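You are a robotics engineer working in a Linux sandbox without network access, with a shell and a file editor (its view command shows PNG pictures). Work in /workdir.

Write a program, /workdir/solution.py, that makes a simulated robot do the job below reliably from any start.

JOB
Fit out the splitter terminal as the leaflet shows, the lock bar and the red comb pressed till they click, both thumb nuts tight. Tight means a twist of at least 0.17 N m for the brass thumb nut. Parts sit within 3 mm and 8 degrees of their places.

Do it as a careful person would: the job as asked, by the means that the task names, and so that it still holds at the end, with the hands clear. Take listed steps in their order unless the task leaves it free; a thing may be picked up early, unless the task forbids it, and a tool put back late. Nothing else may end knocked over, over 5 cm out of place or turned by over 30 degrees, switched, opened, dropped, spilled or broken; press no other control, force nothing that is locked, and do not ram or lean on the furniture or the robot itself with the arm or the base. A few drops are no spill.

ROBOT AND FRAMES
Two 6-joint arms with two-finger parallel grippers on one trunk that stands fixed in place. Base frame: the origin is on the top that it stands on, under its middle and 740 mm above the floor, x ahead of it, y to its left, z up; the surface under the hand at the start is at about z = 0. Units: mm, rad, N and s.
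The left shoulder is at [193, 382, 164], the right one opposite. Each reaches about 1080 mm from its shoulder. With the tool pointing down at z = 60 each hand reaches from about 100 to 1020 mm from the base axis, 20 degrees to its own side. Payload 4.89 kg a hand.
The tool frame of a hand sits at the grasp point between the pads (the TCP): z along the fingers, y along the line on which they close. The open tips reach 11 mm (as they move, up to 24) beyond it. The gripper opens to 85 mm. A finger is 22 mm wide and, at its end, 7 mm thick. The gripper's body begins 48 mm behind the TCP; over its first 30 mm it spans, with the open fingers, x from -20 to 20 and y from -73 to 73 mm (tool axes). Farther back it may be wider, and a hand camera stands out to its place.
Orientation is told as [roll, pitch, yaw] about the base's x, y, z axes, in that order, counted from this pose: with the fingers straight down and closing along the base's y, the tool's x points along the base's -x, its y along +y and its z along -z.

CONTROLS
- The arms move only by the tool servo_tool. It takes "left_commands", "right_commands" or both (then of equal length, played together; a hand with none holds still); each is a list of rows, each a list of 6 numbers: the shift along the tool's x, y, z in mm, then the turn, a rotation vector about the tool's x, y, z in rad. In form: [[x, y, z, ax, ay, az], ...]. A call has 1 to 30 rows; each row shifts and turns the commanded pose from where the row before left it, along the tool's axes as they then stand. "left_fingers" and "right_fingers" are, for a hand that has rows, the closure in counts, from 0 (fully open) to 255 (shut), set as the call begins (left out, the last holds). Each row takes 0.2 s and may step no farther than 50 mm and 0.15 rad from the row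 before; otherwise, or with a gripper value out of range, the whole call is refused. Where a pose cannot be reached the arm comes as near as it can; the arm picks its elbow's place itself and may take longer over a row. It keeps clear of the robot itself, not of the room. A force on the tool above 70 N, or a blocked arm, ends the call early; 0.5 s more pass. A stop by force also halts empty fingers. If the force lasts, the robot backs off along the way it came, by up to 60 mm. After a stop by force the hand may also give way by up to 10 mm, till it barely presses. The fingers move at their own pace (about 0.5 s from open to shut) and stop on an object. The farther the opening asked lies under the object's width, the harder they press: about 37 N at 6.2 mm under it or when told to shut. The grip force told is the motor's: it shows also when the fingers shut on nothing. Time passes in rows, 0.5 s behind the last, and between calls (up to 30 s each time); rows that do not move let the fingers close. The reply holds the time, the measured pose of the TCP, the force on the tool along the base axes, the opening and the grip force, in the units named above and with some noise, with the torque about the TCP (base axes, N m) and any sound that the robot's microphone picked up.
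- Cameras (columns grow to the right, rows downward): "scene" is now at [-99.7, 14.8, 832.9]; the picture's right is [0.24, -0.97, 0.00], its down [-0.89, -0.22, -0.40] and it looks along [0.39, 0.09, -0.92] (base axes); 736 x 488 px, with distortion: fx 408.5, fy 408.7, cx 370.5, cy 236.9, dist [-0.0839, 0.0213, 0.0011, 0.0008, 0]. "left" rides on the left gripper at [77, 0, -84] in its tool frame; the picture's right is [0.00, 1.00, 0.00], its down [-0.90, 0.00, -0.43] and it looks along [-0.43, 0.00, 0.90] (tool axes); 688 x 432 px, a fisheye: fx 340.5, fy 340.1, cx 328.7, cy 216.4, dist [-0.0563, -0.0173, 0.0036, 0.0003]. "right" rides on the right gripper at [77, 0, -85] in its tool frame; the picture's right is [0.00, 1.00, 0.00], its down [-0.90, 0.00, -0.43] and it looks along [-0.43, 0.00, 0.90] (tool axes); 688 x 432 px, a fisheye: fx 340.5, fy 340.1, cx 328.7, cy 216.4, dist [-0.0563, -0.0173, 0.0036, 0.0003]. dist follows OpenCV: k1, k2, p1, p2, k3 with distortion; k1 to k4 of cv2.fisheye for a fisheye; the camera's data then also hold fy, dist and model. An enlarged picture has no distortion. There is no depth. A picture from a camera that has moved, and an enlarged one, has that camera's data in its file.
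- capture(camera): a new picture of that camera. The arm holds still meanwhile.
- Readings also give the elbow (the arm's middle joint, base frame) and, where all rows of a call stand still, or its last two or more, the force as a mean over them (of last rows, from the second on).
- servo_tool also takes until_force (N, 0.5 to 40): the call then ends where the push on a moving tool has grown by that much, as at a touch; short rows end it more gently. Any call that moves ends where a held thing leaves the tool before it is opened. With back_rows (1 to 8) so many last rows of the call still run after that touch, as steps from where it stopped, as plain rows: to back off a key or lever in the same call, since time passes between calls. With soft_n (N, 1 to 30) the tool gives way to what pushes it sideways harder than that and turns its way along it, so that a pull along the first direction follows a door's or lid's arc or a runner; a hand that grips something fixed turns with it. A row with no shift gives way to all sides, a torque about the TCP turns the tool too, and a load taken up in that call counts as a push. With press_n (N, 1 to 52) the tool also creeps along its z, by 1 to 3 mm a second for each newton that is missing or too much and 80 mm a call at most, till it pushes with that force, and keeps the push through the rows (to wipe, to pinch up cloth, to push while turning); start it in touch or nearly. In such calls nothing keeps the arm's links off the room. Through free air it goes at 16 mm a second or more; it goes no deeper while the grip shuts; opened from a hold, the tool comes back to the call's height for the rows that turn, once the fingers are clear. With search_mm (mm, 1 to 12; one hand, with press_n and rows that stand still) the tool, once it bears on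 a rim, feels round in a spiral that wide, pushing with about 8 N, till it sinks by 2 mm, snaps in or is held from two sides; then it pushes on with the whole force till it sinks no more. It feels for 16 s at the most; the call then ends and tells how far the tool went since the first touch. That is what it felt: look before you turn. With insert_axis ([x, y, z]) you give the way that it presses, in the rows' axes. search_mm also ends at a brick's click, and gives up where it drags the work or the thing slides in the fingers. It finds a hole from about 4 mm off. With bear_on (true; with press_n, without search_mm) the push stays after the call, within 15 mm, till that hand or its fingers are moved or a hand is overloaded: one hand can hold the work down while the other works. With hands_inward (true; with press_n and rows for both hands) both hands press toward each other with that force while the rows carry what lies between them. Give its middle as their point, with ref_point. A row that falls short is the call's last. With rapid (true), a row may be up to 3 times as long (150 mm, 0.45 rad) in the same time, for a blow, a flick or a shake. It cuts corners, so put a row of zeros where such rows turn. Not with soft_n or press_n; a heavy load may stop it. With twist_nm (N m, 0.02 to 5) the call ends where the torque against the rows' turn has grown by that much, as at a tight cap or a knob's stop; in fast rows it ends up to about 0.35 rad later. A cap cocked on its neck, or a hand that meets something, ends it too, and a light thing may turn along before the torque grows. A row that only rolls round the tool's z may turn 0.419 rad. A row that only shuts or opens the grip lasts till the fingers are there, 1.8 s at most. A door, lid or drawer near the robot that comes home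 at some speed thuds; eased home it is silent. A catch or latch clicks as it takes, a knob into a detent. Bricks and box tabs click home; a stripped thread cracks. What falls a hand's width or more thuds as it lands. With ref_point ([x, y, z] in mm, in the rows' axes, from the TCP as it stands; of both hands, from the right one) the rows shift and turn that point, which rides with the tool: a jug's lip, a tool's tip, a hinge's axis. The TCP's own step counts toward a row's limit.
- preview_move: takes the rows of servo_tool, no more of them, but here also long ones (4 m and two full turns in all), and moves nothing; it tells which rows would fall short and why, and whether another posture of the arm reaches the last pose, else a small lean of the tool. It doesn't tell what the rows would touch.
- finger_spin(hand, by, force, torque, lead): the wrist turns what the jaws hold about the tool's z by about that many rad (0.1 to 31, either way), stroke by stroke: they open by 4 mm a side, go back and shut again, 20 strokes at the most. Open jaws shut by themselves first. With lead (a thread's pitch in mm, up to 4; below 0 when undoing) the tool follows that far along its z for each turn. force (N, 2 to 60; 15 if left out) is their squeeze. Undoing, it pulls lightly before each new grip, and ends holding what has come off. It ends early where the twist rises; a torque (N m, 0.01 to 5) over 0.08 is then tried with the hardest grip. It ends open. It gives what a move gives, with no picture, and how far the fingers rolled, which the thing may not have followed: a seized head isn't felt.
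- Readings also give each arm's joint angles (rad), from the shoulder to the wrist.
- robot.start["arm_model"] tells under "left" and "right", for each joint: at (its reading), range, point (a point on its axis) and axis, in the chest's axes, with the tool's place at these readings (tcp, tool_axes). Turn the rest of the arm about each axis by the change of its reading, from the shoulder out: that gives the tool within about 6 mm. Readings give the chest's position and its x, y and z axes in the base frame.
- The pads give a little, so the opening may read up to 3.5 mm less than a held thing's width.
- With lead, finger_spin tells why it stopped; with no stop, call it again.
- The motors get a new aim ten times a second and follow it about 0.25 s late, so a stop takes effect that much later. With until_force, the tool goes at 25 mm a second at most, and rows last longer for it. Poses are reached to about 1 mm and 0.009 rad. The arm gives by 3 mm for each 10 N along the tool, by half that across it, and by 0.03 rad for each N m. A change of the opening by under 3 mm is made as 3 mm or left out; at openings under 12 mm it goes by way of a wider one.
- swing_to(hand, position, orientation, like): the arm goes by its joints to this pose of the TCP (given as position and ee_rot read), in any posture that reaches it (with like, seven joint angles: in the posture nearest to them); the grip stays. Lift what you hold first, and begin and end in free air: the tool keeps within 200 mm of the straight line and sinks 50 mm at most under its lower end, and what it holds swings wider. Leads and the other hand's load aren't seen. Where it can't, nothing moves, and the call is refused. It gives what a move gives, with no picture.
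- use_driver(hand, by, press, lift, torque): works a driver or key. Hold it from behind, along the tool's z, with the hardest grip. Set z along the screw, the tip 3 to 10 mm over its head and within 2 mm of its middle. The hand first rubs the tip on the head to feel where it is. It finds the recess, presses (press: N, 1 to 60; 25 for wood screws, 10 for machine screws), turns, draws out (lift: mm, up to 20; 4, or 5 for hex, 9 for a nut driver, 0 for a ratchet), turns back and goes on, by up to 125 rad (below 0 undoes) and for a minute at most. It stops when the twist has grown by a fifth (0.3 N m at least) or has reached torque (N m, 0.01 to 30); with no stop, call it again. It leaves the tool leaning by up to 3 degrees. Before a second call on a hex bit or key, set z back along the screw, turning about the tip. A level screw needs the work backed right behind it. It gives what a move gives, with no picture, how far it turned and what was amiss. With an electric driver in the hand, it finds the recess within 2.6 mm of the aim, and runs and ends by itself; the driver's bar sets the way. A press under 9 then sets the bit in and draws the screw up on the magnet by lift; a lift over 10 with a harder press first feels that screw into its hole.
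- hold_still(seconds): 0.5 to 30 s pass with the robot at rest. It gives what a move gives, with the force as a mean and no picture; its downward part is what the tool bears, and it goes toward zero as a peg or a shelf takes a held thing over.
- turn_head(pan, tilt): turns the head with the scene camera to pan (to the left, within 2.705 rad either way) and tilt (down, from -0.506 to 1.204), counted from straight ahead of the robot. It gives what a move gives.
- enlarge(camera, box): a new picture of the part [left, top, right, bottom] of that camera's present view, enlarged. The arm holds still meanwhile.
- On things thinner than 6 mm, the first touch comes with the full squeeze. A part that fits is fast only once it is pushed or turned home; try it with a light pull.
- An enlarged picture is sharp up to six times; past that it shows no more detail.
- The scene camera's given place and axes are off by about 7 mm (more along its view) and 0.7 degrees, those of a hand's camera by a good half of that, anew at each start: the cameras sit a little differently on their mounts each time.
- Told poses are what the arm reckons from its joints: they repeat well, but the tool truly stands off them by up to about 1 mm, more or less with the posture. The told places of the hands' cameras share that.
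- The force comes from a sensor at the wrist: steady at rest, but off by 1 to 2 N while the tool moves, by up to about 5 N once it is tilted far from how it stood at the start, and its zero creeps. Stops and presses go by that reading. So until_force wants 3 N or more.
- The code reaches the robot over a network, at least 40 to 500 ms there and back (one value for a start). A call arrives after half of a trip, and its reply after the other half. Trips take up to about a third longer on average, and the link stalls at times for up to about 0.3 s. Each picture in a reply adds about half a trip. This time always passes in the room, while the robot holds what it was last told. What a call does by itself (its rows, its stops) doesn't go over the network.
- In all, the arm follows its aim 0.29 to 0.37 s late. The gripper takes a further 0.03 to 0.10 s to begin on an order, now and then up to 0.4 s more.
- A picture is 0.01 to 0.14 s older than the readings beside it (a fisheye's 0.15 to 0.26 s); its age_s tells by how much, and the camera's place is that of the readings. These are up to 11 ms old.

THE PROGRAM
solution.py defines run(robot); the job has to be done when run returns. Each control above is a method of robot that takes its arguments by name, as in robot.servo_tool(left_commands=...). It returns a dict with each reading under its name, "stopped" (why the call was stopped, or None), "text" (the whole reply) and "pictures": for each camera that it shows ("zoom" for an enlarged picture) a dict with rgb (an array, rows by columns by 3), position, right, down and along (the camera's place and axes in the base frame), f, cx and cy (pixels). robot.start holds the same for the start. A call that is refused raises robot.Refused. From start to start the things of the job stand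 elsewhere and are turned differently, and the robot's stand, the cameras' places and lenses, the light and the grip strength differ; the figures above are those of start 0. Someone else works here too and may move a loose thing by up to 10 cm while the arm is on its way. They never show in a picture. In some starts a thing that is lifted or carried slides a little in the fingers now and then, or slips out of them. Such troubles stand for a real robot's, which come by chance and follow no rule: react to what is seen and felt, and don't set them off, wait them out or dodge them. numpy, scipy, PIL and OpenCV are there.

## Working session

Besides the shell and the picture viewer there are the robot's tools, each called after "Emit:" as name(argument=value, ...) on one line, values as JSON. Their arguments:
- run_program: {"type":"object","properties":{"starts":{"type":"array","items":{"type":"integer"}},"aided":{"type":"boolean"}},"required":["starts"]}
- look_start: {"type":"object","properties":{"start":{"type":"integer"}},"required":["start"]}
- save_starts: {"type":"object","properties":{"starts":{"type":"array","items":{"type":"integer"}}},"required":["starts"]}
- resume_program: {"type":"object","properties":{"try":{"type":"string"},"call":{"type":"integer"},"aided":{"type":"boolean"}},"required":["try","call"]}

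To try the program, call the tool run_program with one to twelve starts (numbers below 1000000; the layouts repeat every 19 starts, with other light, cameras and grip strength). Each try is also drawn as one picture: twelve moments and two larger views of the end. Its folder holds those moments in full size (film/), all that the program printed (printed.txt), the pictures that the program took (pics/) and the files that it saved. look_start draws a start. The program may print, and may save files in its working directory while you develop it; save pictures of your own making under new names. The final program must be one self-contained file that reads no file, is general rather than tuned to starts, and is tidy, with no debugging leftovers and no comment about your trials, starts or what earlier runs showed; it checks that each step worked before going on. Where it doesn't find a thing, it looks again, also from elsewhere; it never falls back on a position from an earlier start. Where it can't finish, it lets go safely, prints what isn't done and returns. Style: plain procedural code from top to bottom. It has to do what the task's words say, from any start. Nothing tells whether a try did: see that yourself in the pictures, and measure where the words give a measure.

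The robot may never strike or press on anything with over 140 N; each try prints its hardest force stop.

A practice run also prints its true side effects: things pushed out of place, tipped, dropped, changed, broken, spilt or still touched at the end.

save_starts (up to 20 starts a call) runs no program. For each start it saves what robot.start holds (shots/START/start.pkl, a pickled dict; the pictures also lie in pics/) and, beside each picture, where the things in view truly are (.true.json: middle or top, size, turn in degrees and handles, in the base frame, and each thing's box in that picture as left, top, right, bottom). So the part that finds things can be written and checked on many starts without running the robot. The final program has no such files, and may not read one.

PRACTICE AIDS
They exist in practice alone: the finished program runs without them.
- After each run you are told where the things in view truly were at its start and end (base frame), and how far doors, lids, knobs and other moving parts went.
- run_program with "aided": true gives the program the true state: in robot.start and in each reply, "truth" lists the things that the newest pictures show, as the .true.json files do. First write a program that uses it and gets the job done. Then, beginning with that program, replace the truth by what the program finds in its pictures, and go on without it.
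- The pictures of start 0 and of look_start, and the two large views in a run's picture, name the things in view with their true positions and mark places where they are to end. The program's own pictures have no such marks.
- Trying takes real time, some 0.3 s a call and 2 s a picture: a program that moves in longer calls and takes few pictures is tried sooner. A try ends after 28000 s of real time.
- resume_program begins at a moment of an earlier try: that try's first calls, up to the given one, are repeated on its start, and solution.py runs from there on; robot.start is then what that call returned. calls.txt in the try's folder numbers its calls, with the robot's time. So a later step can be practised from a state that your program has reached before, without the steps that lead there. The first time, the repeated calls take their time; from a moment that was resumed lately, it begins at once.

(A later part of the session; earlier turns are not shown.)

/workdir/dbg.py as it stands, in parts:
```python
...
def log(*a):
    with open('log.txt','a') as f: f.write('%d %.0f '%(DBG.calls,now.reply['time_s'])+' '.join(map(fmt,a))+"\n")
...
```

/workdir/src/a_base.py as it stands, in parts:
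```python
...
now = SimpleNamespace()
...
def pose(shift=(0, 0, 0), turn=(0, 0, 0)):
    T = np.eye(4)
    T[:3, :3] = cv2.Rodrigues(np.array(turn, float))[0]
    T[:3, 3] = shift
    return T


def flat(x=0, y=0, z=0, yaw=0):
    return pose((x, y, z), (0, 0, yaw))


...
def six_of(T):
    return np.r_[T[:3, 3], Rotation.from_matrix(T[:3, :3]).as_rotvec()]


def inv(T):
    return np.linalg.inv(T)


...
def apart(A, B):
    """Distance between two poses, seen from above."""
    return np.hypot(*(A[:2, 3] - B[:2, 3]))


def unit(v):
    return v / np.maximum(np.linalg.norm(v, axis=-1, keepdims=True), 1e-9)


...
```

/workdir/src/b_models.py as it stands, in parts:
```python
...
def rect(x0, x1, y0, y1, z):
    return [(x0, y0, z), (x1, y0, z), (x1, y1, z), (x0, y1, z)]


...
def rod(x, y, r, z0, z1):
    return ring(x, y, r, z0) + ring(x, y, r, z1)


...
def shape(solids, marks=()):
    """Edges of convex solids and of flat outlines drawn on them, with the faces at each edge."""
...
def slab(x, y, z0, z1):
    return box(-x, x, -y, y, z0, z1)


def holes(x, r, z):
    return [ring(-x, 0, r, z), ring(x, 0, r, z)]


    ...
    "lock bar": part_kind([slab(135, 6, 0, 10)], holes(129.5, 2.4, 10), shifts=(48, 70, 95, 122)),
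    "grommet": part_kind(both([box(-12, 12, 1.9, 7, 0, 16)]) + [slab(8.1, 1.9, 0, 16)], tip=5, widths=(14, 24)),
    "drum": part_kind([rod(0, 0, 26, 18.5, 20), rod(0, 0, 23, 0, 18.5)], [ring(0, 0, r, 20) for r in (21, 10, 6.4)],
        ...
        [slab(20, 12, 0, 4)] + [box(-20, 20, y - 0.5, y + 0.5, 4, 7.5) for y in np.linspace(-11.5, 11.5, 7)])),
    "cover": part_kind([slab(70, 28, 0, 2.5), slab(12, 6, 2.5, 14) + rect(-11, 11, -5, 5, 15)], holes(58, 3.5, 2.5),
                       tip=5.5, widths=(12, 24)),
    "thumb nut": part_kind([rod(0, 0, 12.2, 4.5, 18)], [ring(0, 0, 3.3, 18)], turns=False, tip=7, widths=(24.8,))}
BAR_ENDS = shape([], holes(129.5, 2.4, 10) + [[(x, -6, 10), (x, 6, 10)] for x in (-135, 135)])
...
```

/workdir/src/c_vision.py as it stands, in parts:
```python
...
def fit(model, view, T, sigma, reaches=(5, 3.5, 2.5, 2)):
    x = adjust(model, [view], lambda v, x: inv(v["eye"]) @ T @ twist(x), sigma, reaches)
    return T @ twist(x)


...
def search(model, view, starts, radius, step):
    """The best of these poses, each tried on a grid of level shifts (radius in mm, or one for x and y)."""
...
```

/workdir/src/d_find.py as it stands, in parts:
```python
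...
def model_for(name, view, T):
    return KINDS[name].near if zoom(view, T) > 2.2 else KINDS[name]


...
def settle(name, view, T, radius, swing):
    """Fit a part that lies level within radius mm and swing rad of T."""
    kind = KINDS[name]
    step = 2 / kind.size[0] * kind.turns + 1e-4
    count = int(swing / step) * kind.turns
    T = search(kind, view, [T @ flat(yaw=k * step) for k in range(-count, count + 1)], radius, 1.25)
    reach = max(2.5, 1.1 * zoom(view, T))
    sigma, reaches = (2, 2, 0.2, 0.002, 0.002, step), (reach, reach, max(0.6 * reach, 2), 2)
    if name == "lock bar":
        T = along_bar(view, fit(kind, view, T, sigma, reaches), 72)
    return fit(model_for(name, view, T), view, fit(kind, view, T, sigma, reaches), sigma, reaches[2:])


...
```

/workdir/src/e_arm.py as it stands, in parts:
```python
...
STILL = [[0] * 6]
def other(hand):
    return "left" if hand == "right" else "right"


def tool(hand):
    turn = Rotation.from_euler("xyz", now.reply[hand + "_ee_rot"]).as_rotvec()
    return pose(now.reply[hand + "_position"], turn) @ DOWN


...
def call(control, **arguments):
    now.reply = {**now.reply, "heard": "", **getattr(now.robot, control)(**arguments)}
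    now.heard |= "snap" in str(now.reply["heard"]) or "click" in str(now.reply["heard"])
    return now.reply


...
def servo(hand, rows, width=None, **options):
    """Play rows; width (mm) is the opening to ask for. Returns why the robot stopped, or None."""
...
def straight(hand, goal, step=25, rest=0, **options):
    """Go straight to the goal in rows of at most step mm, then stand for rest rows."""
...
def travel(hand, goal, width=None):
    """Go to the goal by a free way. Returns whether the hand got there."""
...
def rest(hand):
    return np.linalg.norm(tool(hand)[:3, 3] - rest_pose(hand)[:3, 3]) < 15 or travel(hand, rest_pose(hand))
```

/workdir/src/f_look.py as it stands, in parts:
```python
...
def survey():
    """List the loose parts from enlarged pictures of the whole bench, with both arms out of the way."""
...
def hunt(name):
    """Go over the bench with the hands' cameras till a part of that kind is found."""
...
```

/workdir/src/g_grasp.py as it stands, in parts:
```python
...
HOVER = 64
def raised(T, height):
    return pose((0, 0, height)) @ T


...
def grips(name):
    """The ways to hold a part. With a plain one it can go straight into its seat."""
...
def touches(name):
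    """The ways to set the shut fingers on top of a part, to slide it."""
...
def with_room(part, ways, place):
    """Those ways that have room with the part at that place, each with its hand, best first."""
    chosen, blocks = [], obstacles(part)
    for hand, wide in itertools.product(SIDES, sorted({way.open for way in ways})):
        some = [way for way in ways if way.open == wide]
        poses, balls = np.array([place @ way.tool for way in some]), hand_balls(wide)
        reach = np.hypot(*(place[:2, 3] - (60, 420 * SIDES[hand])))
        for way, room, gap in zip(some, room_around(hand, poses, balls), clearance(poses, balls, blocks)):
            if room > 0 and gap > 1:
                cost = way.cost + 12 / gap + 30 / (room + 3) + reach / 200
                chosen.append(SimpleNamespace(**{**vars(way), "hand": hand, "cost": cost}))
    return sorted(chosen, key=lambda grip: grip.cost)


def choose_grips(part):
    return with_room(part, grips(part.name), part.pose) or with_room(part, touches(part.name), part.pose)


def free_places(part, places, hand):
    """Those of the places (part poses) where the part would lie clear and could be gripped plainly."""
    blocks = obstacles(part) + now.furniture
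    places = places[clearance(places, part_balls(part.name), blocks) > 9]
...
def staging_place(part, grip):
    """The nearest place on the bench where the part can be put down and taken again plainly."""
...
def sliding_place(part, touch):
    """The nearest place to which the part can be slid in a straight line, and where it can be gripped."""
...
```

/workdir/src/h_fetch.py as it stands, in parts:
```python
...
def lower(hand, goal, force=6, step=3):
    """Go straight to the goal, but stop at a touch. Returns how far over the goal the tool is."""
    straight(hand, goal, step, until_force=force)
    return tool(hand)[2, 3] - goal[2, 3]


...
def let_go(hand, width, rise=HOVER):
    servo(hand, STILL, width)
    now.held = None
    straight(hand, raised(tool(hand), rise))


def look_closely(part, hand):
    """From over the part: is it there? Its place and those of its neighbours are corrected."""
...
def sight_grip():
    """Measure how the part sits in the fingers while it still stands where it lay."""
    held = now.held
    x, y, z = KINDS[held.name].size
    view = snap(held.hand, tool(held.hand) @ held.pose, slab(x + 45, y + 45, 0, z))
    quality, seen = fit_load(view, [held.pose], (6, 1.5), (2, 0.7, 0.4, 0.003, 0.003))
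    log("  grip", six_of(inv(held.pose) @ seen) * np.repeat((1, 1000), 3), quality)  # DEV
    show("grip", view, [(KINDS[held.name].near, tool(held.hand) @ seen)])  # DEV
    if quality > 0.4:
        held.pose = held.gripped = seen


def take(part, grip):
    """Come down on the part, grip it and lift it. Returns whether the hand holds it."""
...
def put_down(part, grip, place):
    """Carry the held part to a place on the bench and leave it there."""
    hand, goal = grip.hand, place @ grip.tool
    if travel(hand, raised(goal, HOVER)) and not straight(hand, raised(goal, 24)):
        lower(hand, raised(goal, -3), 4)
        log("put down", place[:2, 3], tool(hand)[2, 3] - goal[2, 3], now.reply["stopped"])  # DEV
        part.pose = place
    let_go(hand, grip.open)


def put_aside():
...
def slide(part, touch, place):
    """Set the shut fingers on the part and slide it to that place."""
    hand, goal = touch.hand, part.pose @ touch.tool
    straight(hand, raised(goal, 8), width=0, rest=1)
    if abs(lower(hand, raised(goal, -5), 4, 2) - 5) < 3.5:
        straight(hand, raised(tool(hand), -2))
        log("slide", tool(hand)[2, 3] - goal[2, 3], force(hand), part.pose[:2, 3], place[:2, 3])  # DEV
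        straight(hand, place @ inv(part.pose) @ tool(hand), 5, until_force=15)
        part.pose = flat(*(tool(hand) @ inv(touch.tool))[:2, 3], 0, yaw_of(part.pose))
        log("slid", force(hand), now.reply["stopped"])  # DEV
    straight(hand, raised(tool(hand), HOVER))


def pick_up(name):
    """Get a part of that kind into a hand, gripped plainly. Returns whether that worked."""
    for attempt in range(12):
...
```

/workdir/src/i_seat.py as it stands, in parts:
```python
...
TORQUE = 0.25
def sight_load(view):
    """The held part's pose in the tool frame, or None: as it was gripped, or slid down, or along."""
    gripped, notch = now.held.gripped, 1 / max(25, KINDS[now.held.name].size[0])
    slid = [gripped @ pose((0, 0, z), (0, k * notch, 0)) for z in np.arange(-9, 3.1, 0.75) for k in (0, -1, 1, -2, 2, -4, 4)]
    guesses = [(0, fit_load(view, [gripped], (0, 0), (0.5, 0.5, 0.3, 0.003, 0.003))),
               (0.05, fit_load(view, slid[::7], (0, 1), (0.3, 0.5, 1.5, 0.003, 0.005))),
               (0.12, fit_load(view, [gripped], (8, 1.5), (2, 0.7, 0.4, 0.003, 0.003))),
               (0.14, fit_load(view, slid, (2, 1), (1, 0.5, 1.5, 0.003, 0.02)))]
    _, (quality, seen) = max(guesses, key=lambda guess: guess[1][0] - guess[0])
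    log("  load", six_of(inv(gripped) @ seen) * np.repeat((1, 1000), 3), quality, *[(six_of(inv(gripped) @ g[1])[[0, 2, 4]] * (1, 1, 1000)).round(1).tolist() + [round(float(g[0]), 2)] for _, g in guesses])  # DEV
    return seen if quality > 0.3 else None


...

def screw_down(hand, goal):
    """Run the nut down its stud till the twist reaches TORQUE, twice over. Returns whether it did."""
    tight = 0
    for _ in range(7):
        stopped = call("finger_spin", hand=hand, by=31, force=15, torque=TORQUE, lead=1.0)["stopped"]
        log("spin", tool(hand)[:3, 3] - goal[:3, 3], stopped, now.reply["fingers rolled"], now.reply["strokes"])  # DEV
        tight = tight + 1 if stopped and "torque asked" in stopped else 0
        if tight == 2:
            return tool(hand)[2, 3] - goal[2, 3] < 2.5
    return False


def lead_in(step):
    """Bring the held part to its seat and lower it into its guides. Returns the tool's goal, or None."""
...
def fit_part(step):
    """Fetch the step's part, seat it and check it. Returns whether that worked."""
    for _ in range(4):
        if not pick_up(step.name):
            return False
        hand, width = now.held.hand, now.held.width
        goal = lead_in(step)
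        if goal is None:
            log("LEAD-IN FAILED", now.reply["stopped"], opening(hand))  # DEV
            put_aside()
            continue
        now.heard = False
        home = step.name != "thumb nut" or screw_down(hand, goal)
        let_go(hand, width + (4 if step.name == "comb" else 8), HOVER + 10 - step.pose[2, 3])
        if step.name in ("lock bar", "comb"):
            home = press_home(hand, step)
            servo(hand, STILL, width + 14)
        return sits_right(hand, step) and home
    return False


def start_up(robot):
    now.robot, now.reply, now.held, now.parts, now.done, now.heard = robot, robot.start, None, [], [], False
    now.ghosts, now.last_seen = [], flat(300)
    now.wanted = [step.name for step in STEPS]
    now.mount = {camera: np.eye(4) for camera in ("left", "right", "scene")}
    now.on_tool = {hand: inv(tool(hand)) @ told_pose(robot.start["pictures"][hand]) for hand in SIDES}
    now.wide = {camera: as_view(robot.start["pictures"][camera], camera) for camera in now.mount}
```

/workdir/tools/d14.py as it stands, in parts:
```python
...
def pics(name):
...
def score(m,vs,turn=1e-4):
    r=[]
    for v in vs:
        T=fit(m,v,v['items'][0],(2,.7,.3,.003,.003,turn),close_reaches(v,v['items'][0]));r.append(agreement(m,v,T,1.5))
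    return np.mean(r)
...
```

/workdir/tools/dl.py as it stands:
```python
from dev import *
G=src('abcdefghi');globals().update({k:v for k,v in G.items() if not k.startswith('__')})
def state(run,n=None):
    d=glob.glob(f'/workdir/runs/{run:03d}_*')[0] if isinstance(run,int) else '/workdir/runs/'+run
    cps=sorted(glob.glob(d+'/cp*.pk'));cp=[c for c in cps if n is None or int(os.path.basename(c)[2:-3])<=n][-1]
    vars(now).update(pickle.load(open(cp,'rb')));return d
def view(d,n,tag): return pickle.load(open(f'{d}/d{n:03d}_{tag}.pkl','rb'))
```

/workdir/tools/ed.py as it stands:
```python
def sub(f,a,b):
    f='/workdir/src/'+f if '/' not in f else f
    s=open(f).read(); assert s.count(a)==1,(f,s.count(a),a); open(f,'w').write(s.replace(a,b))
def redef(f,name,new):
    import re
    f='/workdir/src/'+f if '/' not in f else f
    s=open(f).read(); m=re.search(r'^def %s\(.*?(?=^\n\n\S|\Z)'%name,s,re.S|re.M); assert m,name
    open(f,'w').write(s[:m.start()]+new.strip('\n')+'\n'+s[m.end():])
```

View /workdir/v/a.png

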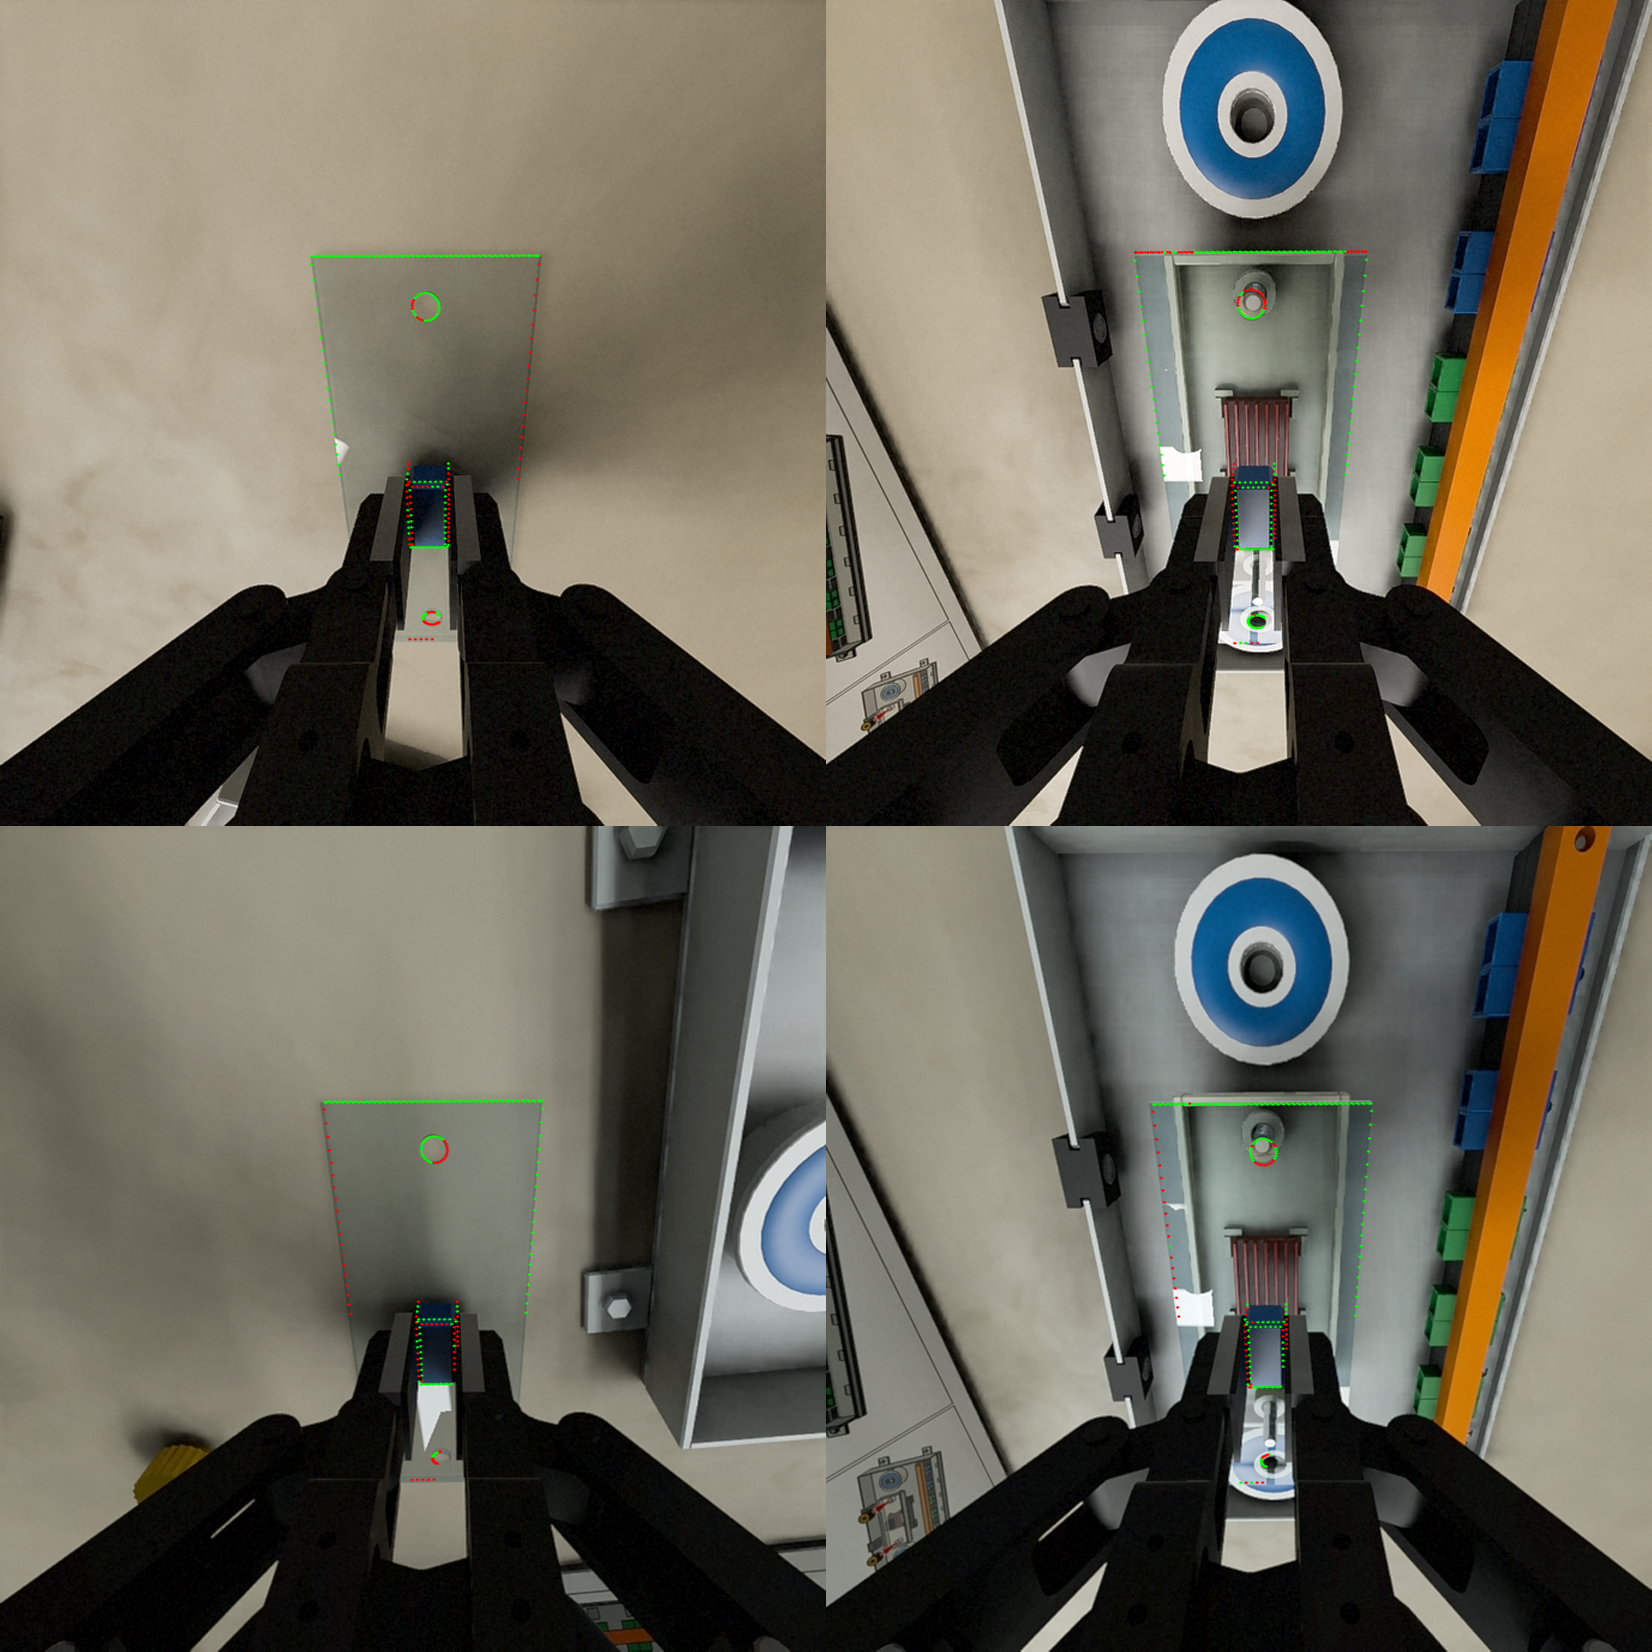

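```bash
cd /workdir/tools; cat > d15.py <<'E'
from d14 import *
vs=pics('cover')
def mk(p): return shape([slab(p[0],p[1],0,p[2]),slab(p[3],p[4],p[2],p[5])],holes(58,p[6],p[2]))
p=np.array([70,28,3,12,6,15,3.5]);best=score(mk(p),vs,.005);print(best)
for it in range(2):
  for i in range(len(p)):
    for s in (.5,-.5,.25,-.25):
        q=p.copy();q[i]+=s;b=score(mk(q),vs,.005)
        if b>best+.004: best,p=b,q
  print(p,best)
E
python d15.py
```

```text
0.6025902603448747
[70.   28.    3.25 12.25  5.75 14.25  3.5 ] 0.6446720507815465
[70.   28.    3.25 12.    5.   13.75  3.5 ] 0.6878291976239443
```

```bash
cd /workdir; grep -h "spin\|search\|insert thumb" runs/026_start2[46]/log.txt | cut -c1-110 | tail -22; cd tools; cat > e1.py <<'E'
from ed import *
sub('b_models.py','rod(0, 0, 12.2, 4.5, 18)','rod(0, 0, 12.2, 5.5, 18)')
sub('b_models.py','slab(8.1, 1.9, 0, 16)','slab(8.1, 1.9, 2, 16)')
sub('b_models.py','''[slab(70, 28, 0, 2.5), slab(12, 6, 2.5, 14) + rect(-11, 11, -5, 5, 15)], holes(58, 3.5, 2.5),''',
 '''[slab(70, 28, 0, 3), slab(12, 6, 3, 14) + rect(-11, 11, -5, 5, 15)], holes(58, 3.5, 3),''')
sub('d_find.py','''    return fit(model_for(name, view, T), view, fit(kind, view, T, sigma, reaches), sigma, reaches[2:])
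''','''    T, model = fit(kind, view, T, sigma, reaches), model_for(name, view, T)
    return T if model is kind else fit(model, view, search(model, view, [T], (5, 1), 0.5), sigma, reaches)
''')
sub('h_fetch.py','if quality > 0.4:','if quality > 0.25:')
sub('i_seat.py','''(0.14, fit_load''','''(0.16, fit_load''')
sub('i_seat.py','''    _, (quality, seen) = max(guesses, key=lambda guess: guess[1][0] - guess[0])
''','''    _, (quality, seen) = max(guesses, key=lambda g: g[1][0] - g[0] - 0.06 * max(0, (inv(gripped) @ g[1][1])[2, 3]))
''')
sub('i_seat.py','''        goal = lead_in(step)
''','''        now.heard = False
        goal = lead_in(step)
''')
sub('i_seat.py','''        now.heard = False
        home = step.name != "thumb nut" or screw_down(hand, goal)
''','''        home = step.name != "thumb nut" or screw_down(hand)
''')
redef('i_seat.py','screw_down','''
def screw_down(hand):
    """Run the nut down its stud till the twist reaches TORQUE, twice over. Returns whether it did."""
    tight, start = 0, tool(hand)
    for _ in range(7):
        stopped = call("finger_spin", hand=hand, by=31, force=15, torque=TORQUE, lead=1.0)["stopped"]
        log("spin", tool(hand)[:3, 3] - start[:3, 3], stopped, now.reply["fingers rolled"], now.reply["strokes"])  # DEV
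        tight = tight + 1 if stopped and "torque asked" in stopped else 0
        if tight == 2:
            return start[2, 3] - tool(hand)[2, 3] > 3
    return False
''')
sub('g_grasp.py','''            if room > 0 and gap > 1:
                cost = way.cost + 12 / gap + 30 / (room + 3) + reach / 200
''','''            if room > 0 and gap > 1:
                failed = sum(near_pose(T, place @ way.tool, 30, 0.35) for side, T in now.failed if side == hand)
                cost = way.cost + 12 / gap + 30 / (room + 3) + reach / 200 + 30 * failed
''')
sub('g_grasp.py','''def choose_grips(part):
    return with_room(part, grips(part.name), part.pose) or with_room(part, touches(part.name), part.pose)
''','''def choose_grips(part):
    """The grips that have room, best first. Where there is no good one, the part may be slid instead."""
    chosen = with_room(part, grips(part.name), part.pose)
    if not chosen or chosen[0].cost > 70:
        chosen += with_room(part, touches(part.name), part.pose)
    return sorted(chosen, key=lambda grip: grip.cost)
''')
sub('a_base.py','''def unit(v):''','''def near_pose(A, B, shift, turn):
    return (np.abs(six_of(inv(A) @ B)) < np.repeat((shift, turn), 3)).all()


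def unit(v):''')
sub('i_seat.py','now.ghosts, now.last_seen = [], flat(300)','now.ghosts, now.failed, now.last_seen = [], [], flat(300)')
redef('h_fetch.py','pick_up','''
def fetch(part, grip):
    """One go at a part: take it, or else move it to where it can be taken plainly. Returns False at a hitch."""
    hand, before = grip.hand, part.pose
    if not (rest(other(hand)) and travel(hand, before @ grip.tool @ flat(z=-HOVER), grip.open)):
        log("no way", part.name, now.reply["stopped"])  # DEV
        return False
    servo(hand, STILL)
    if not look_closely(part, hand):
        log("not there", part.name, before[:2, 3])  # DEV
        return True
    near = [g for g in choose_grips(part) if g.hand == hand and g.plain >= grip.plain and bool(g.width) == bool(grip.width)
            and near_pose(tool(hand) @ flat(z=HOVER), part.pose @ g.tool, 12, 0.2)]
    if not near:
        log("moved", part.name, before[:2, 3], part.pose[:2, 3])  # DEV
        return apart(before, part.pose) > 3
    grip = near[0]
    if grip.plain:
        return take(part, grip)
    place = staging_place(part, grip) if grip.width else sliding_place(part, grip)
    if place is None:
        log("no place", part.name)  # DEV
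        return False
    return take(part, grip) and put_down(part, grip, place) if grip.width else slide(part, grip, place)


def pick_up(name):
    """Get a part of that kind into a hand, gripped plainly. Returns whether that worked."""
    for _ in range(16):
        if not any(p.name == name for p in now.parts):
            survey()
            hunt(name)
        options = [(grip, p) for p in now.parts if p.name == name for grip in choose_grips(p)[:1]]
        if not options:
            return False
        grip, part = min(options, key=lambda option: option[0].cost - 10 * option[1].quality)
        if not fetch(part, grip):
            now.failed.append((grip.hand, part.pose @ grip.tool))
        if now.held:
            now.parts = [p for p in now.parts if p is not part]
            return True
    return False
''')
sub('h_fetch.py','''        part.pose = place
    let_go(hand, grip.open)
''','''        part.pose = place
    let_go(hand, grip.open)
    return part.pose is place
''')
sub('h_fetch.py','''    if abs(lower(hand, raised(goal, -5), 4, 2) - 5) < 3.5:
''','''    touched = abs(lower(hand, raised(goal, -5), 4, 2) - 5) < 3.5
    if touched:
''')
sub('h_fetch.py','''    straight(hand, raised(tool(hand), HOVER))


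def fetch''','''    straight(hand, raised(tool(hand), HOVER))
    return touched


def fetch''')
E
python e1.py; cd ..; ./mk
```

```text
503 1011 spin [0.32 0.74 -1.04] None 15.71 6
504 1045 spin [0.12 0.74 -1.64] the twist at the wrist rose to the torque asked for 3.49 4
505 1061 spin [0.32 0.94 -1.84] the twist at the wrist rose to the torque asked for 0.93 2
522 1085 insert thumb nut miss [-0.09 0.49 1.13] short 16.00 [-1. -0.3 -1.2] stopped in row 6 (right hand)
526 1090 insert thumb nut miss [-0.7 0.03 1.36] short 14.88 [-0.2 0.1 -0.2] stopped in row 8 (right hand)
527 1095 search 2.28 [0.04 -1.75] stopped in row 3 (right hand): it sank and bears again, or is held from two 
528 1160 spin [0.04 -1.85 0.18] None 16.06 6
529 1224 spin [-0.16 -2.15 -2.82] None 15.71 6
530 1261 spin [-0.06 -1.35 -3.02] the twist at the wrist rose to the torque asked for 5.45 4
531 1273 spin [0.14 -0.85 -2.82] the twist at the wrist rose to the torque asked for 0.00 2
453 834 insert thumb nut miss [-0.04 -0.28 1.89] short 6.34 [-0.4 0.3 1. ] stopped in row 12 (right hand)
454 900 spin [0.19 0.3 3.44] None 19.20 7
455 962 spin [-0.11 0.2 1.54] None 15.71 6
456 996 spin [0.09 0.1 0.74] the twist at the wrist rose to the torque asked for 3.16 4
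457 1010 spin [-0.01 0. 0.54] the twist at the wrist rose to the torque asked for 0.51 2
474 1036 insert thumb nut miss [0.17 -0.44 -0.89] short 15.46 [0. 1.2 0.8] stopped in row 6 (right hand)
478 1042 insert thumb nut miss [0.28 -0.59 1.42] short 15.62 [0.3 0.4 0.4] stopped in row 8 (right hand)
479 1047 search 4.32 [0.2 -2.23] stopped in row 3 (right hand): it sank and bears again, or is held from two s
480 1110 spin [0. -1.23 0.92] None 16.23 6
481 1174 spin [0. -0.63 -2.28] None 15.71 6
482 1210 spin [1.2 -1.43 -3.08] the twist at the wrist rose to the torque asked for 5.27 4
483 1223 spin [1.5 -1.13 -3.08] the twist at the wrist rose to the torque asked for 0.00 2
```

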